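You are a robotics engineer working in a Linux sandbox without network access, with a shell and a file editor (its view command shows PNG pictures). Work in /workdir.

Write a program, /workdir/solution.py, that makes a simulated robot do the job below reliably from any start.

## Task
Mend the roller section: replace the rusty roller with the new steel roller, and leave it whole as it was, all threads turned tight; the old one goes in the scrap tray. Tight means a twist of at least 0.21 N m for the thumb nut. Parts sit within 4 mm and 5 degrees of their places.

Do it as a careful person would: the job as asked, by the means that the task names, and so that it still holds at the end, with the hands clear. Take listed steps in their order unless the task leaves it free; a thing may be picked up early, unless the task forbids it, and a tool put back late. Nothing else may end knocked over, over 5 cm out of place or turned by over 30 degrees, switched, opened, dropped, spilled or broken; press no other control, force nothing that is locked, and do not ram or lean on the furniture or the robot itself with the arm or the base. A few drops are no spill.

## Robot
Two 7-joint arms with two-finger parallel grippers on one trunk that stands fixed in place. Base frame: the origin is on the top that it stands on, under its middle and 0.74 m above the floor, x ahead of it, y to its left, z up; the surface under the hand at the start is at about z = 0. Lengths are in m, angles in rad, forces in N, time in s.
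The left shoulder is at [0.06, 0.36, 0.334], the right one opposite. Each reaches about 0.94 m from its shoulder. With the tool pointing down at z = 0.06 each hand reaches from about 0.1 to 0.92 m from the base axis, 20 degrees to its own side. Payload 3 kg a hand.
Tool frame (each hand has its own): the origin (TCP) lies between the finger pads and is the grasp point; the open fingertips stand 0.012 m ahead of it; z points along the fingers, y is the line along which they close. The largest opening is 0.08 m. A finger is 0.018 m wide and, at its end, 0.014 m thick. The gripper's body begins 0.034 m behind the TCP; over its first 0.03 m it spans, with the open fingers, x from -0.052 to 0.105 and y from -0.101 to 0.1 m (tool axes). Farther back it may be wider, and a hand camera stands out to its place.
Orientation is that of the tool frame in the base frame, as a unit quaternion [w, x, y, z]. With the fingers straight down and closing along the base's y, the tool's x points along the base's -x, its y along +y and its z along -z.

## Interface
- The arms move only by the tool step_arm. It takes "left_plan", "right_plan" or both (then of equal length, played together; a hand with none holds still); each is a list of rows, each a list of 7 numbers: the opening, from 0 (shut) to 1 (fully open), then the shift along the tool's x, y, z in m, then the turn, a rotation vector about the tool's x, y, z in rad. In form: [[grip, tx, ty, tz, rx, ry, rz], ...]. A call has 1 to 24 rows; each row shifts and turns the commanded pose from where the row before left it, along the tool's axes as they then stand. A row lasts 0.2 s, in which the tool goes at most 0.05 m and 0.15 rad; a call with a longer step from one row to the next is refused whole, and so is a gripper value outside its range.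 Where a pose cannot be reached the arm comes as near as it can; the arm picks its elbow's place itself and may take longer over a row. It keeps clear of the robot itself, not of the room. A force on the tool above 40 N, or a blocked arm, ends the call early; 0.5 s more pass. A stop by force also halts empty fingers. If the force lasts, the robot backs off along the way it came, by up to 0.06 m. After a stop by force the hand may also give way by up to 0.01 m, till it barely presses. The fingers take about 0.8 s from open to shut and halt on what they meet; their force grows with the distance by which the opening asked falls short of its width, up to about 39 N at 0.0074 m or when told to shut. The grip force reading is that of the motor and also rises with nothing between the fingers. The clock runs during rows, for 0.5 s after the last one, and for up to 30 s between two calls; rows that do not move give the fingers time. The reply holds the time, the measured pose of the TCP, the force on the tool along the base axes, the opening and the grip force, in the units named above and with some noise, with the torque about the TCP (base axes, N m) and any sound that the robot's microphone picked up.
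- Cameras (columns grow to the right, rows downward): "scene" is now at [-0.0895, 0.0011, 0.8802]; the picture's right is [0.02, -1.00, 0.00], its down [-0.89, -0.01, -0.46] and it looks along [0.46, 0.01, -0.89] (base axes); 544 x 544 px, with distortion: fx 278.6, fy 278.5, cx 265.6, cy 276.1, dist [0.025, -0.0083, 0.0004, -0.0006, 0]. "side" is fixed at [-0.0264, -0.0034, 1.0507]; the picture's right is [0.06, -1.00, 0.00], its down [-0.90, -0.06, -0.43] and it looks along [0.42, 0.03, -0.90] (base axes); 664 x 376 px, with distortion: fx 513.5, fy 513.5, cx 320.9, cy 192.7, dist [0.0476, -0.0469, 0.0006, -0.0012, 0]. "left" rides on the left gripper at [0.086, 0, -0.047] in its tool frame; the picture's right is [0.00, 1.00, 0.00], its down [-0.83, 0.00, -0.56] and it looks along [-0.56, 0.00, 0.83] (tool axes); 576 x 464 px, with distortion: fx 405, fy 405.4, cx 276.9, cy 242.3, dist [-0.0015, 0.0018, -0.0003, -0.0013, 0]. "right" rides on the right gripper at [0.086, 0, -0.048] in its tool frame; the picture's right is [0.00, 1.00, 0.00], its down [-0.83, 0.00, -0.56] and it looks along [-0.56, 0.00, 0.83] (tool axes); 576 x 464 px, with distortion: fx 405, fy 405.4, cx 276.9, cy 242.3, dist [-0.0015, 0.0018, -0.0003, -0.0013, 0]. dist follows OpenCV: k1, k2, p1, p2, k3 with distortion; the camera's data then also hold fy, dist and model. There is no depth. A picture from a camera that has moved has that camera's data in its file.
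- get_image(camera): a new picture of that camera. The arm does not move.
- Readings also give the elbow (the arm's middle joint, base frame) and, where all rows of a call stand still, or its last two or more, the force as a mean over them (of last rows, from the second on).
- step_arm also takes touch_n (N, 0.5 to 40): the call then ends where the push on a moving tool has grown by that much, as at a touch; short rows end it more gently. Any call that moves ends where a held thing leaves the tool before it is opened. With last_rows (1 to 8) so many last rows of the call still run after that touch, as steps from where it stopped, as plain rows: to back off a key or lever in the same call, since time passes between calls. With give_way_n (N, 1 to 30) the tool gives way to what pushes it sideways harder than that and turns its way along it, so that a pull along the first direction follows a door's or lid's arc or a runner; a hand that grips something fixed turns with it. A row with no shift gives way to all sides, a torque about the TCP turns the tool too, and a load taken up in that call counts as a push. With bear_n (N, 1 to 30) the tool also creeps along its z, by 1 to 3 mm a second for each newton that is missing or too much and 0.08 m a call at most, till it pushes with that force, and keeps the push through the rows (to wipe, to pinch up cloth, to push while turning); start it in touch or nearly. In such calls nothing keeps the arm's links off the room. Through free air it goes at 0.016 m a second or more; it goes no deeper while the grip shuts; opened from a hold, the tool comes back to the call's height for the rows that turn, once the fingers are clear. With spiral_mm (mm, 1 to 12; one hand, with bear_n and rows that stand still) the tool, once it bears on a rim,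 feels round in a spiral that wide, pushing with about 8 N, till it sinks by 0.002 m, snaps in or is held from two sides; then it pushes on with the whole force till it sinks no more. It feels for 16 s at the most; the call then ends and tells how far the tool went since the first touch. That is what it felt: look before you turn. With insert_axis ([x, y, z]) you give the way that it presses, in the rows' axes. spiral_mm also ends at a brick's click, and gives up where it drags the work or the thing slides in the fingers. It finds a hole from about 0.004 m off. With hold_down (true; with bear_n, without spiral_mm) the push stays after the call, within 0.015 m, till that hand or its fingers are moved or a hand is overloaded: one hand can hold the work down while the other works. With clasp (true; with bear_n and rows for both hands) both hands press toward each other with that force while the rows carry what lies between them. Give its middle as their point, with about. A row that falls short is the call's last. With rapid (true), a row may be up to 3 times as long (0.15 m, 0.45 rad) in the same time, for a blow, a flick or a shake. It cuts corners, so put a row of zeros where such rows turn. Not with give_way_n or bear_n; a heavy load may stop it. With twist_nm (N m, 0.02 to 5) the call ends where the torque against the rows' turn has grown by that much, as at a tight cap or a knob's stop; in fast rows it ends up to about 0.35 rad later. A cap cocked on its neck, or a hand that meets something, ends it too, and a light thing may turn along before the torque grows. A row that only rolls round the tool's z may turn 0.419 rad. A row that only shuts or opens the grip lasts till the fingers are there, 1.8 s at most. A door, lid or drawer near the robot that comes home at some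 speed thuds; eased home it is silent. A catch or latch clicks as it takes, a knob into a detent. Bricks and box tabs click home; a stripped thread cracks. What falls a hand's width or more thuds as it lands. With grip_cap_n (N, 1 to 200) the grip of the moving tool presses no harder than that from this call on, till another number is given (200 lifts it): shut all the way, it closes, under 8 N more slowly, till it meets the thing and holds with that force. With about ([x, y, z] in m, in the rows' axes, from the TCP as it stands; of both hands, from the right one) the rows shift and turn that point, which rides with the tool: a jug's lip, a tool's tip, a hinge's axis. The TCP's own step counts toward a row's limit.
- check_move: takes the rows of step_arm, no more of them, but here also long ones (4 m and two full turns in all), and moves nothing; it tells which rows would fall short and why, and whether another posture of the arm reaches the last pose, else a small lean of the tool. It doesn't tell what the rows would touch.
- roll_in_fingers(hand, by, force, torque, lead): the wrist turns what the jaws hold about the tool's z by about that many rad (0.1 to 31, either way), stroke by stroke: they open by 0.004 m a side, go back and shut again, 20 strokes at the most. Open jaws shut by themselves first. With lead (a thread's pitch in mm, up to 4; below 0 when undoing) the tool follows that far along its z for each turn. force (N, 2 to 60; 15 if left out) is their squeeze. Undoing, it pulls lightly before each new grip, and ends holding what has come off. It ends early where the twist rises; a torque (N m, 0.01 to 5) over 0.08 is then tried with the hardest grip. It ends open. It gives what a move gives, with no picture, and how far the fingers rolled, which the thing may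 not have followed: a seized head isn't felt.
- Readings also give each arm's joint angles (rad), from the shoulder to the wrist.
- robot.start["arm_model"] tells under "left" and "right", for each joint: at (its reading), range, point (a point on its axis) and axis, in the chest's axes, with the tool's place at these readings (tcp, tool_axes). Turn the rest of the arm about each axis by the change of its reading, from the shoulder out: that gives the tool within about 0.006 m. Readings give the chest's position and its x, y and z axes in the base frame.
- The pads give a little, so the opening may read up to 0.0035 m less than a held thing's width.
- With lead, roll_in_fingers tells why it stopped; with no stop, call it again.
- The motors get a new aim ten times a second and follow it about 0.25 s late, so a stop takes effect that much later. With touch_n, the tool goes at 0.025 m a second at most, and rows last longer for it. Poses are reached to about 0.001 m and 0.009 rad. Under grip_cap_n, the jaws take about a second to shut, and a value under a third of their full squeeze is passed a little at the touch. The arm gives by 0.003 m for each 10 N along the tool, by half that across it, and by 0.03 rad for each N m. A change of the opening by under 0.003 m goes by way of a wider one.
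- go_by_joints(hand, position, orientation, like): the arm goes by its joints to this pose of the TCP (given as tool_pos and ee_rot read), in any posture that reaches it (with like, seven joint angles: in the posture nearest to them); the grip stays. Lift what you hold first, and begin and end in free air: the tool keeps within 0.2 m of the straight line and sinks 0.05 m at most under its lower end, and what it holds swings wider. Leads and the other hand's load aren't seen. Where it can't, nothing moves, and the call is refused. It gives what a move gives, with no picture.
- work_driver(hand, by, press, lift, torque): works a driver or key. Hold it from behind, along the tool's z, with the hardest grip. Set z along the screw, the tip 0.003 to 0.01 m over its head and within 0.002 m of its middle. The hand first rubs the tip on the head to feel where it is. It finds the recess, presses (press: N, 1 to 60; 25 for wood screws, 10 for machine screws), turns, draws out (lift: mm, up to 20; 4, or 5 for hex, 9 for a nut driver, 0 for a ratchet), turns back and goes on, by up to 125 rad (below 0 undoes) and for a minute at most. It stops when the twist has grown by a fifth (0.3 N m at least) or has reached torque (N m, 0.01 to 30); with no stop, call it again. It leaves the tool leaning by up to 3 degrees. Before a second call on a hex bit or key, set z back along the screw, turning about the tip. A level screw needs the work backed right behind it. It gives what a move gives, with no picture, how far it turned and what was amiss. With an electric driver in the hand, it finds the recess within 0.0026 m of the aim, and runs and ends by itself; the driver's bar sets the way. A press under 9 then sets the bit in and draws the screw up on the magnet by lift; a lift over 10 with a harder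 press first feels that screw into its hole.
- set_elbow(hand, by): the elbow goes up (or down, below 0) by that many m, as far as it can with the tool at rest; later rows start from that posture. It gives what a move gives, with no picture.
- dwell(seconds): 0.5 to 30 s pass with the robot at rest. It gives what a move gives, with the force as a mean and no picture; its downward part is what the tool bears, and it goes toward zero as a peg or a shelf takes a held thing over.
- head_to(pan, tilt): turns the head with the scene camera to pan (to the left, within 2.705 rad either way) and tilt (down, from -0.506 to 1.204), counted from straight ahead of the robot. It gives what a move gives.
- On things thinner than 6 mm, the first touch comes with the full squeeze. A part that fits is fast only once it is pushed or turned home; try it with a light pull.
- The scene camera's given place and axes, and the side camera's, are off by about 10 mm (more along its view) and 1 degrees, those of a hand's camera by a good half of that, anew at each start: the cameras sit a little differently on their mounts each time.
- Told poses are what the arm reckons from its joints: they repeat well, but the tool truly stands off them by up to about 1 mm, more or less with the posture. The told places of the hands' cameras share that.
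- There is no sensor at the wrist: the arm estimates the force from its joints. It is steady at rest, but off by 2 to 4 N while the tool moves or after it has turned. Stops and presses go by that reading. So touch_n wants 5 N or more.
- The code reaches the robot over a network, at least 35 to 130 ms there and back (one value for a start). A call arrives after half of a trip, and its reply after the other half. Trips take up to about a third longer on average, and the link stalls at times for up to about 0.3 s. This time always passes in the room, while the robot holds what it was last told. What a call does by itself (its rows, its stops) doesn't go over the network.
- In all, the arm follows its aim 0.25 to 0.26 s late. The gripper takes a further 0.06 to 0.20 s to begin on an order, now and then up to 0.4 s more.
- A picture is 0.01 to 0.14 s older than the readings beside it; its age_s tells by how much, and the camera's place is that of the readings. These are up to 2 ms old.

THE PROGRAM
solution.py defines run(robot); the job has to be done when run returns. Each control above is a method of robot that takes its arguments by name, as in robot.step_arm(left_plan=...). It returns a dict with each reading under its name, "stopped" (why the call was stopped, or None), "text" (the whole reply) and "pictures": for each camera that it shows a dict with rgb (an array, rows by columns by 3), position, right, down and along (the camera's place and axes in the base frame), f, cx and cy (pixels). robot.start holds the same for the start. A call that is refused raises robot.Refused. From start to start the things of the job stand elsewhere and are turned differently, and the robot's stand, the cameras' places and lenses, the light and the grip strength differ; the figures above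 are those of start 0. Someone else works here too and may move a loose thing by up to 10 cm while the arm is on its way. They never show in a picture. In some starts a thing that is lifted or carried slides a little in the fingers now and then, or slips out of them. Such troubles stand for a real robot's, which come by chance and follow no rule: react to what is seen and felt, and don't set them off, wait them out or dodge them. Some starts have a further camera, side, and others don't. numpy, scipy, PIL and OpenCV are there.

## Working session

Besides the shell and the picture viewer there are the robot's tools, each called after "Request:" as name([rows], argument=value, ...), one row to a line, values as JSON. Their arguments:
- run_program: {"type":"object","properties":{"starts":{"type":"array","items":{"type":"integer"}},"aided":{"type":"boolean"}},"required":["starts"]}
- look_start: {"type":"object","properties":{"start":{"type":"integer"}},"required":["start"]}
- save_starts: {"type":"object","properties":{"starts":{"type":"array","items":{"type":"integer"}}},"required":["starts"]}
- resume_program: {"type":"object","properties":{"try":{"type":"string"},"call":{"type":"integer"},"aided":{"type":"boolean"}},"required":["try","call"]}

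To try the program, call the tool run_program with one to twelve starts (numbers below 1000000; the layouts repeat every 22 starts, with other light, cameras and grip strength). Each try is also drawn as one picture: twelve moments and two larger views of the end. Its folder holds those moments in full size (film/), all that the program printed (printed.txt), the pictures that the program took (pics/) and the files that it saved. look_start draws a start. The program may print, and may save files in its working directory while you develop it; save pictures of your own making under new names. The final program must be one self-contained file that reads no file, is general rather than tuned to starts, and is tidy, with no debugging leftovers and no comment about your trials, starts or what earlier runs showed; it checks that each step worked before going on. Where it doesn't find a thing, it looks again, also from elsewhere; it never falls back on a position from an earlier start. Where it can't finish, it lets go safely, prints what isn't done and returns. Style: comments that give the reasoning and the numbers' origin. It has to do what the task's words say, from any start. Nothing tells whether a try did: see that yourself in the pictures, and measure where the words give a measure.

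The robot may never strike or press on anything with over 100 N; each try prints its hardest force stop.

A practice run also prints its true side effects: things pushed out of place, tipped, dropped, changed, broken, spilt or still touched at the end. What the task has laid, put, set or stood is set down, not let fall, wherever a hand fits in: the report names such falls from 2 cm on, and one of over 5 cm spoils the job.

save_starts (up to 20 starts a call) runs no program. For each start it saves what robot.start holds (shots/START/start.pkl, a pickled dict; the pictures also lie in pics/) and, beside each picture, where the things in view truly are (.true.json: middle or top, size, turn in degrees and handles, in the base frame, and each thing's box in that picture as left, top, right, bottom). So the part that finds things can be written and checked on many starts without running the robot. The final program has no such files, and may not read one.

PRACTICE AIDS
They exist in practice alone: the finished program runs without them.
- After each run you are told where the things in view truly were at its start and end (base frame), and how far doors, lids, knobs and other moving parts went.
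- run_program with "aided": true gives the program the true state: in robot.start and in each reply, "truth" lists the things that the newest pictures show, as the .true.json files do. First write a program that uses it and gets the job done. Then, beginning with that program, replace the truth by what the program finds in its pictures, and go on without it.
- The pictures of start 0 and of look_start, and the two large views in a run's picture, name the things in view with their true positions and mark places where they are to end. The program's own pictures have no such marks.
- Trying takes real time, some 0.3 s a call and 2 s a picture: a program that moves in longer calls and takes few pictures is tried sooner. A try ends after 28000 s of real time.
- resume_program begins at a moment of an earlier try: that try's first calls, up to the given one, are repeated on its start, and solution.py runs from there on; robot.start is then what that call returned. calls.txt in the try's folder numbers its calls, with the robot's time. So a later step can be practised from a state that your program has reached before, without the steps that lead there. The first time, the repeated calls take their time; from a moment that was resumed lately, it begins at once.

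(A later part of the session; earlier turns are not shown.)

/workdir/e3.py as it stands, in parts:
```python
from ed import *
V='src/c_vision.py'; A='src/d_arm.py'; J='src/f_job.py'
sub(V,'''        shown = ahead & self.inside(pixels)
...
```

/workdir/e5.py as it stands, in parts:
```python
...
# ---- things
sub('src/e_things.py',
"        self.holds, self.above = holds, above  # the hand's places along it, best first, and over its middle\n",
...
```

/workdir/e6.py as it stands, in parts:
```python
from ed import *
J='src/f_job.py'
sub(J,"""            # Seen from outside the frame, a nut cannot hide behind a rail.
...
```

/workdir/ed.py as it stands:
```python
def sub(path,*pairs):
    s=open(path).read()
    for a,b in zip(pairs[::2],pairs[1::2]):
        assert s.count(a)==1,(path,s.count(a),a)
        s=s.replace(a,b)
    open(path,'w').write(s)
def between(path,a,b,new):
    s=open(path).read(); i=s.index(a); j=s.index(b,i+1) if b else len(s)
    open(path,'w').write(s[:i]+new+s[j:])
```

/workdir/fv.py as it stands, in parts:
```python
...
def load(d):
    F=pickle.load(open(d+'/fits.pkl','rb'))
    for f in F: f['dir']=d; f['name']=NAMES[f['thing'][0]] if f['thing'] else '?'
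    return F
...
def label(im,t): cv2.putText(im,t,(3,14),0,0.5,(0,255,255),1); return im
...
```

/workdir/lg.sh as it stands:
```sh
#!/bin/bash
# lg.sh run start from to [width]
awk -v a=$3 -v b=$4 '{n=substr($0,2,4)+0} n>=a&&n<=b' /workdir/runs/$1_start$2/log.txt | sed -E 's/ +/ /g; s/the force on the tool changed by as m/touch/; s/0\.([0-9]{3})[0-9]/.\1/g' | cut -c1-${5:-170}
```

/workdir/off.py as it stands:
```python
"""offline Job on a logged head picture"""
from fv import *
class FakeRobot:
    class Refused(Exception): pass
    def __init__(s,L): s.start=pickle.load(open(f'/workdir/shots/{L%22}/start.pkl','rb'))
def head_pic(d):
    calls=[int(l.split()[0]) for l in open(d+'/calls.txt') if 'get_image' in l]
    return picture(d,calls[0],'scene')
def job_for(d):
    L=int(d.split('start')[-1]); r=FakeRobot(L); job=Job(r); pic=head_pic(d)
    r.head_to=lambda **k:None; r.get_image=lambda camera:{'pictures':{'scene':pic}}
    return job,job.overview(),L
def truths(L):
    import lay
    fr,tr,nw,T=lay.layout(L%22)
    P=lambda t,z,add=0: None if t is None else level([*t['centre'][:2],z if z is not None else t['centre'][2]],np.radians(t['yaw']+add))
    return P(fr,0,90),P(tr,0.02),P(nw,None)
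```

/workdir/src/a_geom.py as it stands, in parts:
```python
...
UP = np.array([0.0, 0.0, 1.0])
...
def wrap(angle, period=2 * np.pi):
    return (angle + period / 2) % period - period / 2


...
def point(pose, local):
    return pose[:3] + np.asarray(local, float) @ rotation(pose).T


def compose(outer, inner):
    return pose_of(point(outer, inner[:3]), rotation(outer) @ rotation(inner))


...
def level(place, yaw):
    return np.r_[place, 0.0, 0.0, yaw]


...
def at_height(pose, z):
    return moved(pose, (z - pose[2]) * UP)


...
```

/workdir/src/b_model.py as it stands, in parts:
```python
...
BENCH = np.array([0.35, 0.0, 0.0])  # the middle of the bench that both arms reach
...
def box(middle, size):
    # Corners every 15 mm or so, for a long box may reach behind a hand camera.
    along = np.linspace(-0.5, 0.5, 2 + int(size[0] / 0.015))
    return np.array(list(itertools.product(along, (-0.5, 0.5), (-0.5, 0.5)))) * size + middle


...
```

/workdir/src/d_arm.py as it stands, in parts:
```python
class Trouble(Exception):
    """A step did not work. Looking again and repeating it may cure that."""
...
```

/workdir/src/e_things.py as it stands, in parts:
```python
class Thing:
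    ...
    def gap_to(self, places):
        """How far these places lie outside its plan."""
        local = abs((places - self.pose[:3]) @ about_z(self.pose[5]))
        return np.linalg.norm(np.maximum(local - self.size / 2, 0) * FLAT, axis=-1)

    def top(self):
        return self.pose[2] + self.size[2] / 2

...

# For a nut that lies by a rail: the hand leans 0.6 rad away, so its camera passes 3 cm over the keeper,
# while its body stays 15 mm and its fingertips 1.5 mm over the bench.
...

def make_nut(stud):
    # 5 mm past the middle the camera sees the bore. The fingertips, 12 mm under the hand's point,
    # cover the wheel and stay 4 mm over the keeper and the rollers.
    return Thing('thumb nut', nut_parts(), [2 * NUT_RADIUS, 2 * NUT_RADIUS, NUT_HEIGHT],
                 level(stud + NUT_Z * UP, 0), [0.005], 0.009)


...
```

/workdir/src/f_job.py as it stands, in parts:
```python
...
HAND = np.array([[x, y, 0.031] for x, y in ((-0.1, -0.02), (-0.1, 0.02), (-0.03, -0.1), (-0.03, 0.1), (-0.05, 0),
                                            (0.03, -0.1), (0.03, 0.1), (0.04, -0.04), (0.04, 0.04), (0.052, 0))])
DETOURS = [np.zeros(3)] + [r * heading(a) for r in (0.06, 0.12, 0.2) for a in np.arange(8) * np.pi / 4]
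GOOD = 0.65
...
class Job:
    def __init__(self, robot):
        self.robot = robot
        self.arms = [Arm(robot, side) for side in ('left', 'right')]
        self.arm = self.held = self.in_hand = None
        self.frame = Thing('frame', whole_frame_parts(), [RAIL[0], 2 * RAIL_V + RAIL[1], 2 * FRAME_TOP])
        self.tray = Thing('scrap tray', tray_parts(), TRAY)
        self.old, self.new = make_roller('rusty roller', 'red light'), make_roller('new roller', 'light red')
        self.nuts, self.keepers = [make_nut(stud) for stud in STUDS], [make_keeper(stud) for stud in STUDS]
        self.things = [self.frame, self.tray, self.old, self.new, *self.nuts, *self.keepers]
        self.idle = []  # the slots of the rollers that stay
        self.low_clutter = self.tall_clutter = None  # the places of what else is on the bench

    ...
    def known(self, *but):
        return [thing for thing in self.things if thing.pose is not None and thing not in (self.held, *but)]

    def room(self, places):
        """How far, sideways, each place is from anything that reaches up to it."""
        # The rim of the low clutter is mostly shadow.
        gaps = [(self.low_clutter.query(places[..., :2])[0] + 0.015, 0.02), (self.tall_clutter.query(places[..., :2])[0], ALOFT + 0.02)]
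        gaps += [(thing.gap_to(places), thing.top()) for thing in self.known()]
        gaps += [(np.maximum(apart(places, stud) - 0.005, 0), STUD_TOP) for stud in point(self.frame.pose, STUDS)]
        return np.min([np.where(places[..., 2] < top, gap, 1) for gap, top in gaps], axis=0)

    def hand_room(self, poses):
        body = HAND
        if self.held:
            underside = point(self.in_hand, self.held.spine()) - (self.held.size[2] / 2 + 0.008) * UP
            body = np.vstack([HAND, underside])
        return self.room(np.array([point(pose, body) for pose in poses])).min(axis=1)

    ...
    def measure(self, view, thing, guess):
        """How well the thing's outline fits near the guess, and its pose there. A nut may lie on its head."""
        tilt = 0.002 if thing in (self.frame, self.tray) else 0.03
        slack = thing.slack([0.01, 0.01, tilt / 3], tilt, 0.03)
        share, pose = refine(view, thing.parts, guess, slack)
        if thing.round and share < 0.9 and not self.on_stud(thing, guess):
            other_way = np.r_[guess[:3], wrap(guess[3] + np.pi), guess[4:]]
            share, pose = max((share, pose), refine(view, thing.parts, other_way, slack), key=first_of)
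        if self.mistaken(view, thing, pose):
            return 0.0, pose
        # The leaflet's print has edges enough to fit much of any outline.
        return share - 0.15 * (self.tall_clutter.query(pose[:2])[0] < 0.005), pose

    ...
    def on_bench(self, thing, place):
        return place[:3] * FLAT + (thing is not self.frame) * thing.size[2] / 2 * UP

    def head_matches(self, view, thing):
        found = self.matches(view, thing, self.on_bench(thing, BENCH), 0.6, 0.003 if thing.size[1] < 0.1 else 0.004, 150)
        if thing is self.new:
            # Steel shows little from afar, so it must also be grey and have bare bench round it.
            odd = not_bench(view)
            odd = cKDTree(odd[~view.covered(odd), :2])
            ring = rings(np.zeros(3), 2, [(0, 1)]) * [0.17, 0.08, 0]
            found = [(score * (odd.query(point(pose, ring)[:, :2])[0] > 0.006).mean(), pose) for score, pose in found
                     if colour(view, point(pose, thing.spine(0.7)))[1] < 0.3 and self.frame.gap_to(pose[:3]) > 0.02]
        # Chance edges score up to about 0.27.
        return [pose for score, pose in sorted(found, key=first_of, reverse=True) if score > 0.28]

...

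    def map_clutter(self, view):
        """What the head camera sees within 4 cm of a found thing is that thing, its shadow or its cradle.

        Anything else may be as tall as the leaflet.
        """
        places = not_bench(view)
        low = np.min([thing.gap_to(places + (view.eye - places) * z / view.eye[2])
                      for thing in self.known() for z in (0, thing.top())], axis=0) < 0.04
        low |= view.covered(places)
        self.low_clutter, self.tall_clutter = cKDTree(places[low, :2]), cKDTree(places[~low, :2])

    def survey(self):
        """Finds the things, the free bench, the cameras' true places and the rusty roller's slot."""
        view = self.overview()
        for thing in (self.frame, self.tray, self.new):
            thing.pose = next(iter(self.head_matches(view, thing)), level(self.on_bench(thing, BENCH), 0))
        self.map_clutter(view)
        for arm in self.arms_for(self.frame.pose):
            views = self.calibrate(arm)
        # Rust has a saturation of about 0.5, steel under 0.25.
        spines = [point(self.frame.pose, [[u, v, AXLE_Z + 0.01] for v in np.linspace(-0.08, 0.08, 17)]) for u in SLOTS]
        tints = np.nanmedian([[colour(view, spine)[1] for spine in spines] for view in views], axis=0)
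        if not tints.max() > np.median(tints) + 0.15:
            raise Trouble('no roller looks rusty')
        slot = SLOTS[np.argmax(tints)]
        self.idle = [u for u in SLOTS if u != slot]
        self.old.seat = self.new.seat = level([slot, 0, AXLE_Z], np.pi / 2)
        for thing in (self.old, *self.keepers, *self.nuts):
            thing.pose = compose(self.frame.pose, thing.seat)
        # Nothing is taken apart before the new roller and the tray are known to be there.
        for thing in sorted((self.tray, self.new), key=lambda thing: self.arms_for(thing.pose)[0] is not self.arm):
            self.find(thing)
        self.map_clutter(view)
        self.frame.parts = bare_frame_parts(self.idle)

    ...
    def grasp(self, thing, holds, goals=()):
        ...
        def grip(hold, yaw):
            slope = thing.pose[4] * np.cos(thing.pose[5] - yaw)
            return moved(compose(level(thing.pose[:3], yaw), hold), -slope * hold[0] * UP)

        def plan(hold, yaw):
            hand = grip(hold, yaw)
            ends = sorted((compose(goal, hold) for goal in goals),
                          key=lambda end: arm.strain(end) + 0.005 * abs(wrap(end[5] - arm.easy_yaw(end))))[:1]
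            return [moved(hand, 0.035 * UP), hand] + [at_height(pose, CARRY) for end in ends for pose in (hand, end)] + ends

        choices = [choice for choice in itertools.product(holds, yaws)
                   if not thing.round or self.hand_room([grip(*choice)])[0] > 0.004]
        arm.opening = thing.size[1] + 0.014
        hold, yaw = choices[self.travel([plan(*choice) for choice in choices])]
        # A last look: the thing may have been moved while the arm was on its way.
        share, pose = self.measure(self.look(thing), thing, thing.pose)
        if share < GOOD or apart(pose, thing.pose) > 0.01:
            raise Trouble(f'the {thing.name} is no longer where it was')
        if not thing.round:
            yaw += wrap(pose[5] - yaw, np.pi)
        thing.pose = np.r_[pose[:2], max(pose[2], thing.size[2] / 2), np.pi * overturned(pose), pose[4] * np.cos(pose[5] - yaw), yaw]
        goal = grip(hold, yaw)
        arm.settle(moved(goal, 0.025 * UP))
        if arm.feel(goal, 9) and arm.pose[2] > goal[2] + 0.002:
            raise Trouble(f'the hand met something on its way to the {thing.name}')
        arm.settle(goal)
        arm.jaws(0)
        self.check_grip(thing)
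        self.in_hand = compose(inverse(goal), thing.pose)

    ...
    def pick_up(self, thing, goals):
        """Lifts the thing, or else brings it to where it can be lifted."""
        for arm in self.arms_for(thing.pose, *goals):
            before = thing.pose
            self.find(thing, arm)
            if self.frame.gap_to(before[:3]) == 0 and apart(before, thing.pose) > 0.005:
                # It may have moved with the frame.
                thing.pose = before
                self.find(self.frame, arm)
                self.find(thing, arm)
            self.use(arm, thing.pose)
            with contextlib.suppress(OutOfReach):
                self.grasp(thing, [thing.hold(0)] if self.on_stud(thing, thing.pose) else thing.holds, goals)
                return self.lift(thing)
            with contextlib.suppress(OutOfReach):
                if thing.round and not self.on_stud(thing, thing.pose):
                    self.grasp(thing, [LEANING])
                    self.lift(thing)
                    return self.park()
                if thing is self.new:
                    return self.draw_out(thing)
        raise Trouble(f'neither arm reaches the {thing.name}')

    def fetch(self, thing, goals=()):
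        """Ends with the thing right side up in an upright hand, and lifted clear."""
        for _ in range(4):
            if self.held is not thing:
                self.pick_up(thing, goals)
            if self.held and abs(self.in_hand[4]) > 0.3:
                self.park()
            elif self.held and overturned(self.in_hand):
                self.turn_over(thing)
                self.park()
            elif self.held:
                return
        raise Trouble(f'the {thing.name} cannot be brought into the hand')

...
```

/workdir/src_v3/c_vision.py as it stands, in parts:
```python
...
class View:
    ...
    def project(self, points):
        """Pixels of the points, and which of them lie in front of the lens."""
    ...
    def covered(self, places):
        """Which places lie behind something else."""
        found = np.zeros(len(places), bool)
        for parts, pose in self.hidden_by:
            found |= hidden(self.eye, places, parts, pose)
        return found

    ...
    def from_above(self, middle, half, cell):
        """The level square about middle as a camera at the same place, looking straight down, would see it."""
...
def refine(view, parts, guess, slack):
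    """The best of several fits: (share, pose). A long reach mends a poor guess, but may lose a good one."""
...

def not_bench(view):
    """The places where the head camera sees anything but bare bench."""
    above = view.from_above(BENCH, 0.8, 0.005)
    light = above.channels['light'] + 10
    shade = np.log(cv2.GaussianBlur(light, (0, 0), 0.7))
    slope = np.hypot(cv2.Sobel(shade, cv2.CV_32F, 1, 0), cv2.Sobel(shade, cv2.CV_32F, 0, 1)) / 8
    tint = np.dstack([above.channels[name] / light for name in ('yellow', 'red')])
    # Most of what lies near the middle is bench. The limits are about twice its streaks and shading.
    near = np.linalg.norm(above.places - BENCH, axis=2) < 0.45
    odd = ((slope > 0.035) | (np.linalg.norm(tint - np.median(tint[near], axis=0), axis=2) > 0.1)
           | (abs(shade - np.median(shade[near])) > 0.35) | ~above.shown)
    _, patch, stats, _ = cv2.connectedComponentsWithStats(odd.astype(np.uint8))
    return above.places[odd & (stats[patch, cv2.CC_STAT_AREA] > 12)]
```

```bash
cd /workdir; ./lg.sh 025 144 0 9999 190 | awk '/unreach/{n++; if(n>6) next} {print}' | head -70
```

```text
[ 578 1144] put_on thumb nut right
[ 583 1157] measure thumb nut 0.00 [ 0.34 0.351 0.007 0. 0. -1.162] d [0. 0. 0. 0. 0. 0.] ERR [60.5 41.7 -0.5] 0.0 tilt 180 | 
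[ 583 1157] best_fit thumb nut 0.82 [ 0.279 0.31 0.006 -3.141 -0. -0. ] ERR [-0.4 1.2 -1.7] 0.0 tilt 180
[ 584 1157] unreachable right [0.235 0.369 0.32 0. 0. 4.922]
[ 585 1157] unreachable right [0.235 0.369 0.32 0. 0. 4.922]
[ 586 1157] unreachable right [0.235 0.369 0.32 0. 0. 4.922]
[ 587 1157] unreachable right [ 0.169 0.381 0.32 0. 0. -0.575]
[ 588 1157] unreachable right [ 0.169 0.381 0.32 0. 0. -0.575]
[ 589 1157] unreachable right [ 0.169 0.381 0.32 0. 0. -0.575]
[ 592 1161] measure thumb nut 0.82 [ 0.278 0.31 0.006 -3.141 -0.001 0. ] d [-0.6 -0.2 -0.3 0.1 -0.3 0. ] ERR [-1. 1. -2.] 0.0 tilt 180 | 0:14/20 3:8/8
[ 605 1193] measure thumb nut 0.77 [ 0.278 0.31 0.005 -3.141 -0.002 -0. ] d [-0.3 -0.5 -1.2 0.1 -1.7 -0. ] ERR [-1.4 0.5 -3.2] 0.0 tilt 180 | 0:11/18 3:8/8
[ 605 1193] best_fit thumb nut 0.77 [ 0.278 0.31 0.005 -3.141 -0.002 -0. ] ERR [-1.4 0.5 -3.2] 0.0 tilt 180
[ 605 1193] Trouble: neither arm reaches the thumb nut.
[ 605 1193] recover left
[ 607 1196] put_on thumb nut left
[ 624 1226] measure thumb nut 0.91 [ 0.278 0.309 0.004 -3.141 -0.002 -0. ] d [ 0.4 -0.4 -0.6 -0.2 0.2 -0. ] ERR [-1. 0.2 -3.7] 0.0 tilt 180 | 0:17/20 3:8/8
[ 636 1256] measure thumb nut 0.77 [ 0.277 0.31 0.004 -3.14 -0.004 -0. ] d [-1.5 0.4 -0.4 0.2 -1.4 -0. ] ERR [-2.4 0.6 -4.2] 0.0 tilt 180 | 0:11/18 2:8/8
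[ 636 1256] best_fit thumb nut 0.77 [ 0.276 0.31 0.004 -0. 0. -0. ] ERR [-3. 0.5 -4.2] 0.0 tilt 180
[ 636 1256] Trouble: neither arm reaches the thumb nut.
[ 636 1256] recover left
[ 642 1273] put_on thumb nut -
[ 655 1290] measure thumb nut 0.91 [ 0.278 0.309 0.004 -3.141 -0.003 -0. ] d [ 0.9 -0.6 -0.3 -0.4 0.4 0. ] ERR [-1.5 0. -4.5] 0.0 tilt 180 | 0:18/20 3:8/8
[ 667 1319] measure thumb nut 0.80 [ 0.275 0.309 0.003 0. -0.003 -0. ] d [ -2.1 0.2 -0.6 3141.4 0.2 -0. ] ERR [-3.6 0.2 -5.1] 0.0 tilt 180 | 0:12/18 2:8/8
[ 667 1319] Trouble: neither arm reaches the thumb nut.
[ 667 1319] recover left
[ 669 1321] put_on thumb nut left
[ 686 1352] measure thumb nut 0.00 [ 0.277 0.309 0.002 -3.141 -0.003 -0. ] d [ 2. -0.3 -0.6 -3141.6 0.2 -0. ] ERR [-1.5 -0. -5.7] 0.0 tilt 180 | 0:16/20 3:8/8
[ 686 1352] best_fit thumb nut 0.88 [ 0.278 0.309 0.003 -3.142 0. -0. ] ERR [-1.4 0.1 -5.3] 0.0 tilt 180
[ 698 1384] measure thumb nut 0.00 [ 0.275 0.309 0.002 0. 0. -0. ] d [ -2.3 0.1 -0.3 3141.6 0.2 0. ] ERR [-3.7 0.2 -5.7] 0.0 tilt 180 | 0:11/18 2:8/8
[ 698 1384] best_fit thumb nut 0.45 [ 0.233 0.394 0.007 0. -0. -0. ] ERR [-46.3 85.5 -0.8] 0.0 tilt 180
[ 715 1416] best_fit thumb nut 0.88 [ 0.279 0.31 0.007 -3.141 -0. 0. ] ERR [-0.1 1.2 -0.8] 0.0 tilt 180
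[ 715 1416] best_fit thumb nut 0.53 [ 0.168 0.251 0.071 -0. -0. 0. ] ERR [-111.1 -58.2 62.6] 0.0 tilt 180
[ 727 1448] measure thumb nut 0.73 [ 0.278 0.31 0.006 -3.141 -0.002 -0. ] d [-0.7 -0.4 -1. 0.3 -1.8 -0. ] ERR [-0.8 0.8 -1.8] 0.0 tilt 180 | 0:10/18 2:8/8
[ 727 1448] best_fit thumb nut 0.73 [ 0.278 0.31 0.006 -0. 0. 0. ] ERR [-1.3 0.7 -1.6] 0.0 tilt 180
[ 727 1448] Trouble: neither arm reaches the thumb nut.
[ 727 1448] recover left
[ 733 1464] put_on thumb nut -
[ 746 1481] measure thumb nut 0.91 [ 0.278 0.31 0.006 -3.141 -0.002 -0. ] d [-0.1 -0. -0.3 -0.1 0.1 -0. ] ERR [-0.9 0.7 -2.1] 0.0 tilt 180 | 0:17/20 3:8/8
[ 758 1512] measure thumb nut 0.77 [ 0.278 0.31 0.005 -3.141 -0.003 -0. ] d [-0.5 -0. -1.1 -0. -1.5 -0. ] ERR [-1.4 0.7 -3.2] 0.0 tilt 180 | 0:11/18 3:8/8
[ 758 1512] best_fit thumb nut 0.77 [ 0.278 0.31 0.005 -3.142 -0.002 -0. ] ERR [-1.4 0.7 -3.2] 0.0 tilt 180
[ 758 1512] Trouble: neither arm reaches the thumb nut.
[ 758 1512] recover left
[ 758 1512] Not done: ABORT
[ 758 1512] END cpu 15
```

```bash
cd /workdir; cat > t29.py <<'EOF'
from off import *
ims=[]
for d in sys.argv[1:]:
    d='runs/'+d; F=load(d); job,view,L=job_for(d)
    first=next(f for f in F if all(p is not None for p in f['poses']) and f['by']!='calibrate' and f['name'].startswith('nut'))
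    for t,p in zip(job.things,first['poses']): t.pose=p
    job.map_clutter(view)
    ab=view.from_above(BENCH,0.6,0.002); im=ab.rgb.astype(np.uint8).copy(); ov=im.copy()
    for tree,c in ((job.low_clutter,(0,255,0)),(job.tall_clutter,(255,0,0))):
        for p in ab.project(np.c_[tree.data,np.zeros(len(tree.data))])[0]: cv2.circle(ov,tuple(p.round().astype(int)),2,c,-1)
    im=cv2.addWeighted(im,0.75,ov,0.25,0); im=np.rot90(im)[120:480].copy()
    ims.append(label(im,d))
cv2.imwrite('v/a.png',np.vstack([np.hstack(ims[k:k+2]) for k in range(0,len(ims),2)])[...,::-1])
EOF
python3 t29.py 020_start144 020_start140 020_start135 020_start132
```

```text
(no output)
```

View /workdir/v/a.png

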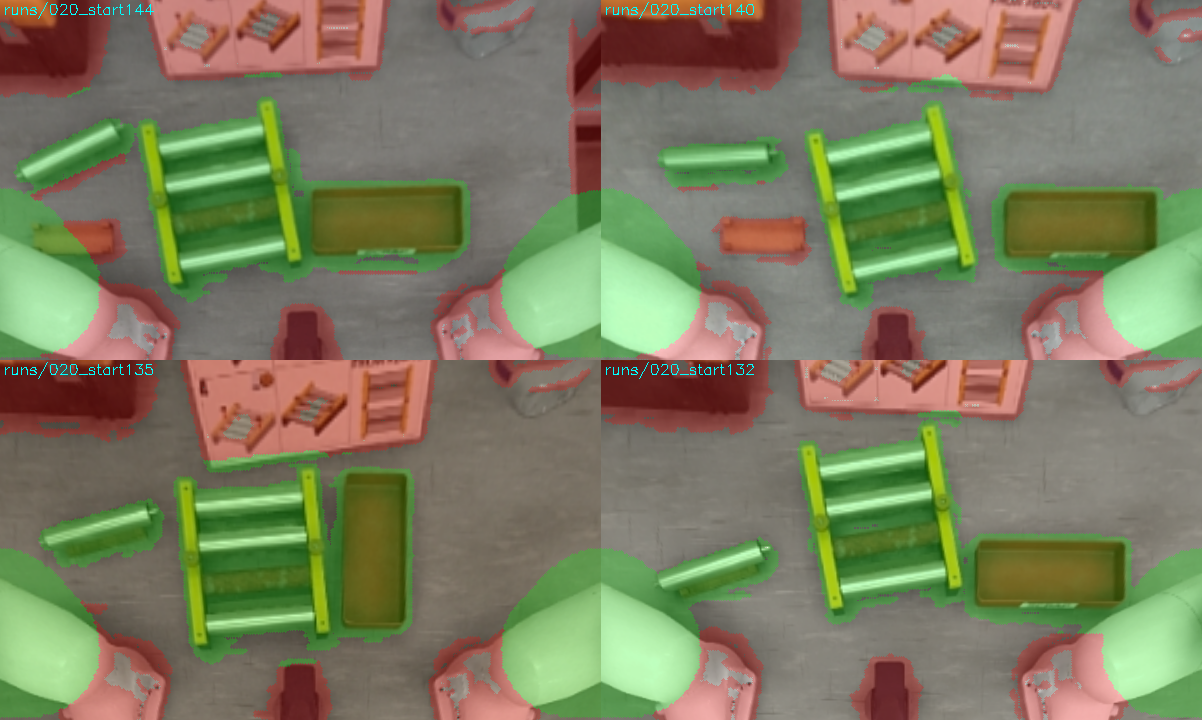

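```bash
cd /workdir; cat > e7.py <<'EOF'
from ed import *
J='src/f_job.py'
between('src/c_vision.py','def not_bench(view):',None,'''def large_patches(mask, cells):
    _, patch, stats, _ = cv2.connectedComponentsWithStats(mask.astype(np.uint8))
    return mask & (stats[patch, cv2.CC_STAT_AREA] > cells)


def not_bench(view):
    """A 5 mm grid of places, and at which of them the head camera sees anything but bare bench."""
    above = view.from_above(BENCH, 0.8, 0.005)
    light = above.channels['light'] + 10
    shade = np.log(cv2.GaussianBlur(light, (0, 0), 0.7))
    slope = np.hypot(cv2.Sobel(shade, cv2.CV_32F, 1, 0), cv2.Sobel(shade, cv2.CV_32F, 0, 1)) / 8
    tint = np.dstack([above.channels[name] / light for name in ('yellow', 'red')])
    # Most of what lies near the middle is bench. The limits are about twice its streaks and shading.
    near = np.linalg.norm(above.places - BENCH, axis=2) < 0.45
    odd = ((slope > 0.035) | (np.linalg.norm(tint - np.median(tint[near], axis=0), axis=2) > 0.1)
           | (abs(shade - np.median(shade[near])) > 0.35) | ~above.shown)
    return above.places, large_patches(odd, 12)
''')
sub(J,"""            odd = not_bench(view)
            odd = cKDTree(odd[~view.covered(odd), :2])
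""","""            places, odd = not_bench(view)
            odd = cKDTree(places[odd][~view.covered(places[odd]), :2])
""")
between(J,'    def map_clutter(','    def survey(','''    def map_clutter(self, view):
        """What the head camera sees within 4 cm of a found thing is that thing, its shadow or its cradle.

        So is a patch of under 0.025 m2, the size of the empty cradle. Anything else may be as tall as the leaflet.
        """
        grid, odd = not_bench(view)
        places, tall = grid[odd], odd.copy()
        gaps = [thing.gap_to(places + (view.eye - places) * z / view.eye[2]) for thing in self.known() for z in (0, thing.top())]
        tall[odd] = (np.min(gaps, axis=0) > 0.04) & ~view.covered(places)
        tall = large_patches(tall, 0.025 / 0.005 ** 2)
        self.low_clutter, self.tall_clutter = cKDTree(grid[odd & ~tall, :2]), cKDTree(grid[tall, :2])

''')
sub(J,"""        share, pose = refine(view, thing.parts, guess, slack)
        if thing.round""","""        guess = at_height(guess, max(guess[2], self.on_bench(thing, guess)[2]))
        share, pose = refine(view, thing.parts, guess, slack)
        if thing.round""")
EOF
python3 e7.py; python3 t29.py 020_start144 020_start140 020_start135 020_start143; python3 res.py 020_start144 576 right put_on:nut1 >/dev/null
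```

```text
(no output)
```

View /workdir/v/a.png

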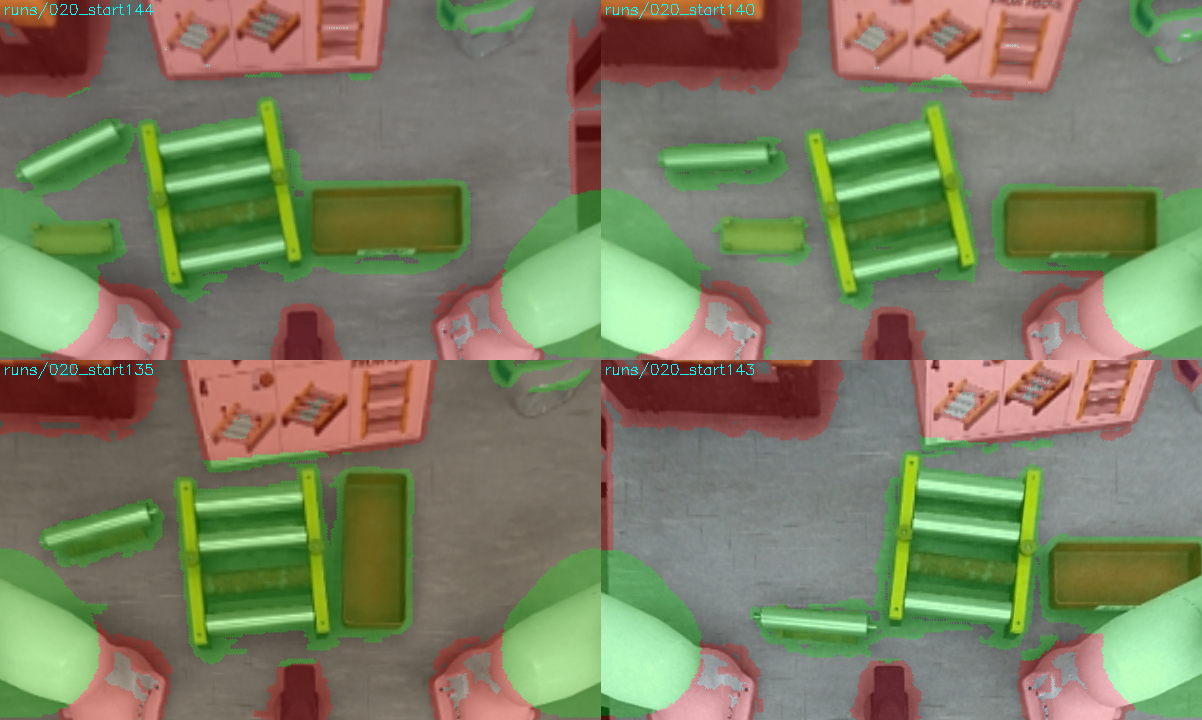

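Request:
resume_program(try="020_start144", call=576, aided=true)

```text
start 144: the program ran to its end; ended at 1460 s after 161 calls; force stops 0; side effects: none; picture: runs/026_start144/film.png
truly, at the start (base frame, m): roller section frame middle [0.311, 0.15, 0.039], turned -80.0 degrees; steel roller middle [0.2, 0.131, 0.045], turned -80.0 degrees; steel roller middle [0.422, 0.457, 0.02], turned 115.0 degrees; steel roller middle [0.348, 0.156, 0.045], turned -80.0 degrees; steel roller middle [0.422, 0.168, 0.045], turned -80.0 degrees; yellow keeper bar middle [0.292, 0.262, 0.057], turned -80.0 degrees; yellow keeper bar middle [0.33, 0.037, 0.057], turned -80.0 degrees; thumb nut middle [0.292, 0.262, 0.072], turned -80.0 degrees; thumb nut middle [0.33, 0.037, 0.072], turned -80.0 degrees; rusty roller middle [0.274, 0.143, 0.045], turned -80.0 degrees; scrap tray top [0.265, -0.165, 0.004], turned -90.0 degrees; tool box lid middle [0.689, 0.62, 0.167], turned to -0.0 degrees (shut 0.0, open 105.0); leaflet middle [0.681, 0.056, 0.133], turned -89.0 degrees; tool box middle [0.69, 0.62, 0.062], turned -92.0 degrees; roller cradle middle [0.25, 0.46, 0.01], turned -90.0 degrees; scrap tray middle [0.265, -0.165, 0.02], turned -90.0 degrees
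truly, at the end (base frame, m): roller section frame middle [0.311, 0.149, 0.039], turned -80.0 degrees; steel roller middle [0.2, 0.131, 0.045], turned -80.0 degrees; steel roller middle [0.275, 0.143, 0.045], turned -80.0 degrees; steel roller middle [0.348, 0.156, 0.045], turned -80.0 degrees; steel roller middle [0.422, 0.168, 0.045], turned -80.0 degrees; yellow keeper bar middle [0.292, 0.262, 0.057], turned -81.0 degrees; yellow keeper bar middle [0.33, 0.037, 0.057], turned -80.0 degrees; thumb nut middle [0.279, 0.309, 0.008], turned -121.0 degrees; thumb nut middle [0.33, 0.037, 0.072], turned 82.0 degrees; rusty roller middle [0.266, -0.164, 0.024], turned 90.0 degrees; scrap tray top [0.265, -0.165, 0.004], turned -90.0 degrees; roller cradle middle [0.25, 0.46, 0.01], turned -90.0 degrees; tool box lid middle [0.689, 0.62, 0.167], turned to -0.0 degrees (shut 0.0, open 105.0)
truly, parts that move: tool box lid turns from 0 (shut) to 105 (open) degrees: -0 at the start, -0 to -0 on the way, -0 at the end
[ 605  1191] Trouble: neither arm reaches the thumb nut.
[ 638  1258] Trouble: neither arm reaches the thumb nut.
[ 671  1326] Trouble: neither arm reaches the thumb nut.
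[ 704  1392] Trouble: neither arm reaches the thumb nut.
[ 737  1458] Trouble: neither arm reaches the thumb nut.
[ 737  1458] Not done: ABORT
[ 737  1458] END cpu 11
```

```bash
cd /workdir; ./lg.sh 026 144 0 9999 190 | awk '/unreach/{n++; if(n>6) next} {print}' | head -60
```

```text
[ 578 1144] put_on thumb nut right
[ 582 1155] measure thumb nut 0.00 [ 0.34 0.351 0.007 0. 0. -1.162] d [0. 0. 0. 0. 0. 0.] ERR [60.5 41.7 -0.5] 0.0 tilt 180 | 
[ 582 1155] best_fit thumb nut 0.96 [ 0.278 0.309 0.006 -3.143 -0.001 0. ] ERR [-0.7 -0. -1.9] 0.0 tilt 180
[ 585 1159] measure thumb nut 0.93 [ 0.279 0.309 0.007 -3.146 0. -0. ] d [ 0.4 0.2 0.6 -3.2 1.1 -0. ] ERR [-0.3 0.2 -1.3] 0.0 tilt 180 | 0:36/40 3:11/11
[ 586 1159] unreachable right [0.278 0.315 0.016 0. 0.6 1.731]
[ 587 1159] unreachable right [0.278 0.315 0.016 0. 0.6 1.731]
[ 588 1159] unreachable right [0.278 0.315 0.016 0. 0.6 1.731]
[ 602 1191] measure thumb nut 0.77 [ 0.278 0.31 0.006 -3.146 -0.001 -0. ] d [-0.6 0.7 -0.5 0.2 -1.7 0. ] ERR [-0.9 0.9 -1.8] 0.0 tilt 180 | 0:11/18 3:8/8
[ 602 1191] best_fit thumb nut 0.77 [ 0.278 0.31 0.006 -3.141 -0.002 0. ] ERR [-0.9 0.9 -1.8] 0.0 tilt 180
[ 603 1191] unreachable left [0.277 0.316 0.015 0. 0.6 1.731]
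[ 604 1191] unreachable left [0.277 0.316 0.015 0. 0.6 1.731]
[ 605 1191] unreachable left [0.277 0.316 0.015 0. 0.6 1.731]
[ 605 1191] Trouble: neither arm reaches the thumb nut.
[ 605 1191] recover left
[ 607 1195] put_on thumb nut left
[ 619 1226] measure thumb nut 0.92 [ 0.279 0.309 0.006 -3.148 -0.001 -0. ] d [ 0.5 -0.7 0. -2.2 0.3 0. ] ERR [-0.5 0.2 -1.8] 0.0 tilt 180 | 0:36/39 3:10/11
[ 635 1258] measure thumb nut 0.77 [ 0.278 0.31 0.006 -3.148 -0.003 -0. ] d [-0.5 0.6 -0.1 0.2 -1.9 0. ] ERR [-0.9 0.8 -1.9] 0.0 tilt 180 | 0:11/18 3:8/8
[ 635 1258] best_fit thumb nut 0.77 [ 0.278 0.31 0.006 -3.141 -0.002 -0. ] ERR [-0.9 0.8 -1.9] 0.0 tilt 180
[ 638 1258] Trouble: neither arm reaches the thumb nut.
[ 638 1258] recover left
[ 644 1274] put_on thumb nut -
[ 652 1292] measure thumb nut 0.90 [ 0.279 0.309 0.006 -3.149 -0.001 0. ] d [ 0.6 -0.7 0.3 -1.4 2.4 0. ] ERR [-0.3 0.1 -1.6] 0.0 tilt 180 | 0:36/40 3:10/11
[ 668 1326] measure thumb nut 0.73 [ 0.278 0.31 0.006 -3.149 -0.002 0. ] d [-0.5 0.7 -0.2 0.3 -1.8 -0. ] ERR [-0.8 0.8 -1.8] 0.0 tilt 180 | 0:10/18 3:8/8
[ 668 1326] best_fit thumb nut 0.73 [ 0.278 0.31 0.006 -3.141 -0.002 -0. ] ERR [-0.8 0.8 -1.8] 0.0 tilt 180
[ 671 1326] Trouble: neither arm reaches the thumb nut.
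[ 671 1326] recover left
[ 673 1330] put_on thumb nut left
[ 685 1360] measure thumb nut 0.95 [ 0.279 0.309 0.006 -3.15 -0. 0. ] d [ 0.3 -0.9 0. -1.3 2.2 0. ] ERR [-0.5 -0.1 -1.8] 0.0 tilt 180 | 0:36/39 3:11/11
[ 701 1392] measure thumb nut 0.73 [ 0.278 0.31 0.006 -3.15 -0.002 0. ] d [-0.5 0.7 -0.1 0.2 -1.7 0. ] ERR [-1. 0.6 -1.9] 0.0 tilt 180 | 0:10/18 2:8/8
[ 701 1392] best_fit thumb nut 0.77 [ 0.278 0.31 0.006 -3.142 -0.002 -0. ] ERR [-0.9 0.6 -1.9] 0.0 tilt 180
[ 704 1392] Trouble: neither arm reaches the thumb nut.
[ 704 1392] recover left
[ 710 1409] put_on thumb nut -
[ 718 1426] measure thumb nut 0.95 [ 0.279 0.309 0.007 -3.144 0. -0. ] d [ 0.6 -0.4 0.5 -2. 1.7 -0. ] ERR [-0.4 0.2 -1.4] 0.0 tilt 180 | 0:36/39 3:11/11
[ 734 1458] measure thumb nut 0.77 [ 0.278 0.31 0.006 -3.143 -0.002 -0. ] d [-0.6 0.6 -0.4 0.3 -1.7 0. ] ERR [-1. 0.8 -1.8] 0.0 tilt 180 | 0:11/18 3:8/8
[ 734 1458] best_fit thumb nut 0.77 [ 0.278 0.31 0.006 -3.141 -0.002 0. ] ERR [-1. 0.8 -1.8] 0.0 tilt 180
[ 737 1458] Trouble: neither arm reaches the thumb nut.
[ 737 1458] recover left
[ 737 1458] Not done: ABORT
[ 737 1458] END cpu 11
```

```bash
cd /workdir; cat > e8.py <<'EOF'
from ed import *
J='src/f_job.py'
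between('src/e_things.py','# For a nut that lies by a rail','def make_nut','''# Holds for a nut that lies by a rail: the hand leans away, so that its camera passes over the keeper.
# At 0.6 rad its body is still 15 mm and its fingertips 1.5 mm over the bench.
LEANING = [compose(np.r_[0, 0, 0, 0, lean, 0], level(0.011 * UP, 0)) for lean in (0.6, 0.45, 0.33)]


''')
sub(J,"[LEANING]","LEANING","abs(self.in_hand[4]) > 0.3","abs(self.in_hand[4]) > 0.25")
between(J,'HAND = ','DETOURS','''HAND = np.array([[x, side * y, 0.031] for side in (-1, 1) for x, y in
                 ((-0.1, 0.02), (-0.05, 0.02), (-0.04, 0.02), (-0.03, 0.1), (0.03, 0.1), (0.04, 0.04), (0.052, 0.01))])
''')
EOF
python3 e8.py; python3 res.py 020_start144 576 right put_on:nut1 >/dev/null
```

```text
(no output)
```

Request:
resume_program(try="020_start144", call=576, aided=true)

```text
start 144: the program ran to its end; ended at 1391 s after 170 calls; force stops 0; side effects: rs cradle is still touched; picture: runs/027_start144/film.png
truly, at the start (base frame, m): roller section frame middle [0.311, 0.15, 0.039], turned -80.0 degrees; steel roller middle [0.2, 0.131, 0.045], turned -80.0 degrees; steel roller middle [0.422, 0.457, 0.02], turned 115.0 degrees; steel roller middle [0.348, 0.156, 0.045], turned -80.0 degrees; steel roller middle [0.422, 0.168, 0.045], turned -80.0 degrees; yellow keeper bar middle [0.292, 0.262, 0.057], turned -80.0 degrees; yellow keeper bar middle [0.33, 0.037, 0.057], turned -80.0 degrees; thumb nut middle [0.292, 0.262, 0.072], turned -80.0 degrees; thumb nut middle [0.33, 0.037, 0.072], turned -80.0 degrees; rusty roller middle [0.274, 0.143, 0.045], turned -80.0 degrees; scrap tray top [0.265, -0.165, 0.004], turned -90.0 degrees; tool box lid middle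 [0.689, 0.62, 0.167], turned to -0.0 degrees (shut 0.0, open 105.0); leaflet middle [0.681, 0.056, 0.133], turned -89.0 degrees; tool box middle [0.69, 0.62, 0.062], turned -92.0 degrees; roller cradle middle [0.25, 0.46, 0.01], turned -90.0 degrees; scrap tray middle [0.265, -0.165, 0.02], turned -90.0 degrees
truly, at the end (base frame, m): roller section frame middle [0.311, 0.149, 0.039], turned -80.0 degrees; steel roller middle [0.2, 0.131, 0.045], turned -80.0 degrees; steel roller middle [0.275, 0.143, 0.045], turned -80.0 degrees; steel roller middle [0.348, 0.156, 0.045], turned -80.0 degrees; steel roller middle [0.422, 0.168, 0.045], turned -80.0 degrees; yellow keeper bar middle [0.292, 0.262, 0.057], turned -81.0 degrees; yellow keeper bar middle [0.33, 0.037, 0.057], turned -80.0 degrees; thumb nut middle [0.31, 0.397, 0.008], turned 76.0 degrees; thumb nut middle [0.33, 0.037, 0.072], turned 82.0 degrees; rusty roller middle [0.266, -0.164, 0.024], turned 90.0 degrees; scrap tray top [0.265, -0.165, 0.004], turned -90.0 degrees; roller cradle middle [0.248, 0.461, 0.009], turned -92.0 degrees; tool box middle [0.69, 0.62, 0.062], turned -92.0 degrees
truly, parts that move: tool box lid turns from 0 (shut) to 105 (open) degrees: -0 at the start, -0 to -0 on the way, -0 at the end
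[ 658  1230] Trouble: the hand met something on its way to the thumb nut.
[ 676  1257] Trouble: the hand met something on its way to the thumb nut.
[ 703  1312] Trouble: the hand met something on its way to the thumb nut.
[ 721  1339] Trouble: the hand met something on its way to the thumb nut.
[ 746  1390] Trouble: the hand met something on its way to the thumb nut.
[ 746  1390] Not done: ABORT
[ 746  1390] END cpu 7
```

```bash
cd /workdir; ./lg.sh 027 144 0 9999 190 | awk '/unreach/{n++; if(n>9) next} {print}' | head -60
```

```text
[ 578 1144] put_on thumb nut right
[ 582 1155] measure thumb nut 0.00 [ 0.34 0.351 0.007 0. 0. -1.162] d [0. 0. 0. 0. 0. 0.] ERR [60.5 41.7 -0.5] 0.0 tilt 180 | 
[ 582 1155] best_fit thumb nut 0.98 [ 0.278 0.309 0.006 -3.143 0. 0. ] ERR [-0.7 -0. -1.9] 0.0 tilt 180
[ 585 1159] measure thumb nut 0.95 [ 0.279 0.309 0.007 -3.146 0.001 -0. ] d [ 0.4 0.2 0.5 -2.8 0.6 -0. ] ERR [-0.3 0.1 -1.4] 0.0 tilt 180 | 0:36/39 3:11/11
[ 588 1167] measure thumb nut 0.84 [ 0.279 0.31 0.007 -3.145 -0.002 0. ] d [-0.1 0.6 0.6 1.4 -2.8 0. ] ERR [-0.4 0.7 -0.9] 0.0 tilt 180 | 0:49/55 3:12/16
[ 602 1182] grasp thumb nut [ 0.279 0.315 0.018 -0.001 0.444 1.732] in [-0. 0. -0.011 -3.142 -0.45 0. ] gap .028 F 33.5 q [ 1. 1.5 0.8 0.6 -0.9 1.7 -0.2]
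[ 604 1185] park right
[ 604 1185] free_spots thumb nut [0.31 0.365 1.339] room 0.055
[ 605 1185] unreachable right [ 0.311 0.37 0.017 -0. 0.45 1.339]
[ 606 1185] unreachable right [ 0.311 0.37 0.017 -0. 0.45 1.339]
[ 607 1185] unreachable right [ 0.311 0.37 0.017 -0. 0.45 1.339]
[ 608 1185] unreachable right [ 0.324 0.37 0.017 -0. 0.45 1.731]
[ 609 1185] unreachable right [ 0.324 0.37 0.017 -0. 0.45 1.731]
[ 610 1185] unreachable right [ 0.324 0.37 0.017 -0. 0.45 1.731]
[ 611 1185] unreachable right [ 0.322 0.369 0.017 -0. 0.45 2.124]
[ 612 1185] unreachable right [ 0.322 0.369 0.017 -0. 0.45 2.124]
[ 613 1185] unreachable right [ 0.322 0.369 0.017 -0. 0.45 2.124]
[ 640 1205] stop: touch z .017 F [-0.4, 0.4, -0.8] grip .028 34.1
[ 641 1206] stop: touch z .017 F [0.2, 0.3, 0.0] grip .028 34.6
[ 646 1214] measure thumb nut 0.98 [ 0.31 0.399 0.006 3.138 0.003 -1.019] d [-0.1 3.1 -1.2 2.6 -1. 0. ] ERR [ 0.4 1.7 -1.5] 0.0 tilt 180 | 0:34/35 3:9/9
[ 650 1222] measure thumb nut 0.95 [ 0.31 0.398 0.007 3.138 -0.002 -1.019] d [-0.4 -0.7 0.9 0.6 -5.7 0. ] ERR [-0. 0.9 -0.6] 0.0 tilt 180 | 0:53/57 3:15/15
[ 657 1229] stop: touch z .031 F [0.5, -1.5, -0.1] grip .043 0.6
[ 658 1230] stop: touch z .031 F [0.7, -1.0, 0.3] grip .043 0.0
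[ 658 1230] Trouble: the hand met something on its way to the thumb nut.
[ 658 1230] recover right
[ 660 1234] put_on thumb nut right
[ 664 1241] measure thumb nut 0.96 [ 0.31 0.399 0.006 3.144 -0.001 -1.41 ] d [ 0.4 0.7 -1.1 2.2 1.1 0. ] ERR [ 0.4 1.6 -1.6] 0.0 tilt 180 | 0:33/35 3:9/9
[ 668 1249] measure thumb nut 0.94 [ 0.31 0.398 0.007 3.144 -0.004 -1.41 ] d [-0.6 -0.9 1. -0.3 -2.4 0. ] ERR [-0.1 0.7 -0.5] 0.0 tilt 180 | 0:52/57 3:15/15
[ 675 1256] stop: touch z .031 F [-1.4, -1.0, 1.3] grip .043 0.4
[ 676 1257] stop: touch z .031 F [0.0, -1.1, 1.4] grip .043 0.1
[ 676 1257] Trouble: the hand met something on its way to the thumb nut.
[ 676 1257] recover right
[ 684 1278] put_on thumb nut -
[ 691 1296] measure thumb nut 1.00 [ 0.31 0.398 0.007 3.143 -0.003 -1.41 ] d [ 0.4 0.8 -1. 1.4 0.9 0. ] ERR [ 0.2 1.5 -1.5] 0.0 tilt 180 | 0:35/35 3:9/9
[ 695 1304] measure thumb nut 0.98 [ 0.31 0.398 0.008 3.142 -0.006 -1.41 ] d [-0.1 -0.8 1. -1.3 -3.1 0. ] ERR [ 0.2 0.7 -0.5] 0.0 tilt 180 | 0:56/58 3:15/15
[ 702 1311] stop: touch z .031 F [-1.3, 0.1, 0.7] grip .043 0.3
[ 703 1312] stop: touch z .031 F [1.2, 0.2, 0.1] grip .043 0.4
[ 703 1312] Trouble: the hand met something on its way to the thumb nut.
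[ 703 1312] recover right
[ 705 1316] put_on thumb nut right
[ 709 1323] measure thumb nut 0.98 [ 0.31 0.399 0.007 3.144 -0.004 -1.41 ] d [ 0.2 1.1 -1. 2. 1.9 0. ] ERR [ 0.4 1.7 -1.5] 0.0 tilt 180 | 0:34/35 3:9/9
[ 713 1331] measure thumb nut 0.98 [ 0.31 0.398 0.007 3.144 -0.006 -1.41 ] d [-0.3 -1. 0.8 -0. -1.7 0. ] ERR [ 0.2 0.8 -0.7] 0.0 tilt 180 | 0:55/57 3:15/15
[ 720 1338] stop: touch z .031 F [1.8, -1.1, 1.4] grip .043 0.0
[ 721 1339] stop: touch z .031 F [-0.6, -0.4, 1.0] grip .043 0.1
[ 721 1339] Trouble: the hand met something on its way to the thumb nut.
[ 721 1339] recover right
[ 729 1360] put_on thumb nut -
[ 736 1376] measure thumb nut 0.96 [ 0.311 0.399 0.006 3.144 -0.004 -1.41 ] d [ 0.4 0.9 -1. 2.4 1.3 0. ] ERR [ 0.6 1.7 -1.5] 0.0 tilt 180 | 0:33/35 3:9/9
[ 740 1384] measure thumb nut 0.94 [ 0.31 0.398 0.007 3.143 -0.006 -1.41 ] d [-0.5 -1. 0.9 -1.3 -1.7 0. ] ERR [ 0. 0.7 -0.6] 0.0 tilt 180 | 0:52/57 3:15/15
[ 745 1389] stop: touch z .031 F [0.0, 0.1, -0.5] grip .043 0.0
[ 746 1390] stop: touch z .031 F [-0.4, -0.3, 0.6] grip .043 0.8
[ 746 1390] Trouble: the hand met something on its way to the thumb nut.
[ 746 1390] recover right
[ 746 1390] Not done: ABORT
[ 746 1390] END cpu 7
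```

```bash
cd /workdir; cat > e9.py <<'EOF'
from ed import *
J='src/f_job.py'
sub(J,"""        choices = [choice for choice in itertools.product(holds, yaws)
                   if not thing.round or self.hand_room([grip(*choice)])[0] > 0.004]
""","""        def room(choice):
            hand = grip(*choice)
            return self.room(point(hand, np.vstack([HAND, FINGERS]))).min() if thing.round else 0.02

        # A hold that met something is not tried again, while there is another.
        choices = [choice for choice in itertools.product(holds, yaws) if room(choice) > 0.004]
        choices = [choice for choice in choices
                   if all(np.linalg.norm(wrap(grip(*choice) - bump)) > 0.03 for bump in self.bumps)] or choices
        choices.sort(key=lambda choice: -min(room(choice), 0.02))
""",
"""            raise Trouble(f'the hand met something on its way to the {thing.name}')""",
"""            self.bumps.append(goal)
            raise Trouble(f'the hand met something on its way to the {thing.name}')""",
"        self.low_clutter = self.tall","        self.bumps = []  # poses that the hand could not get down to\n        self.low_clutter = self.tall",
"DETOURS = ","FINGERS = box(-0.012 * UP, [0.018, 0.072, 0])  # the fingertips' outer corners, opened for a nut\nDETOURS = ")
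EOF
python3 e9.py; python3 res.py 020_start144 576 right put_on:nut1 >/dev/null
```

```text
(no output)
```

Request:
resume_program(try="020_start144", call=576, aided=true)

```text
start 144: the program ran to its end; ended at 1574 s after 197 calls; force stops 0; side effects: none; picture: runs/028_start144/film.png
truly, at the start (base frame, m): roller section frame middle [0.311, 0.15, 0.039], turned -80.0 degrees; steel roller middle [0.2, 0.131, 0.045], turned -80.0 degrees; steel roller middle [0.422, 0.457, 0.02], turned 115.0 degrees; steel roller middle [0.348, 0.156, 0.045], turned -80.0 degrees; steel roller middle [0.422, 0.168, 0.045], turned -80.0 degrees; yellow keeper bar middle [0.292, 0.262, 0.057], turned -80.0 degrees; yellow keeper bar middle [0.33, 0.037, 0.057], turned -80.0 degrees; thumb nut middle [0.292, 0.262, 0.072], turned -80.0 degrees; thumb nut middle [0.33, 0.037, 0.072], turned -80.0 degrees; rusty roller middle [0.274, 0.143, 0.045], turned -80.0 degrees; scrap tray top [0.265, -0.165, 0.004], turned -90.0 degrees; tool box lid middle [0.689, 0.62, 0.167], turned to -0.0 degrees (shut 0.0, open 105.0); leaflet middle [0.681, 0.056, 0.133], turned -89.0 degrees; tool box middle [0.69, 0.62, 0.062], turned -92.0 degrees; roller cradle middle [0.25, 0.46, 0.01], turned -90.0 degrees; scrap tray middle [0.265, -0.165, 0.02], turned -90.0 degrees
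truly, at the end (base frame, m): roller section frame middle [0.311, 0.149, 0.039], turned -80.0 degrees; steel roller middle [0.2, 0.131, 0.045], turned -80.0 degrees; steel roller middle [0.275, 0.143, 0.045], turned -80.0 degrees; steel roller middle [0.348, 0.156, 0.045], turned -80.0 degrees; steel roller middle [0.422, 0.168, 0.045], turned -80.0 degrees; yellow keeper bar middle [0.292, 0.262, 0.057], turned -81.0 degrees; yellow keeper bar middle [0.33, 0.037, 0.057], turned -80.0 degrees; thumb nut middle [0.292, 0.262, 0.072], turned 149.0 degrees; thumb nut middle [0.33, 0.037, 0.072], turned 82.0 degrees; rusty roller middle [0.266, -0.164, 0.024], turned 90.0 degrees; scrap tray top [0.265, -0.165, 0.004], turned -90.0 degrees
truly, parts that move: tool box lid turns from 0 (shut) to 105 (open) degrees: -0 at the start, -0 to -0 on the way, -0 at the end
[ 654  1224] Trouble: the hand met something on its way to the thumb nut.
[ 773  1574] END cpu 8
```

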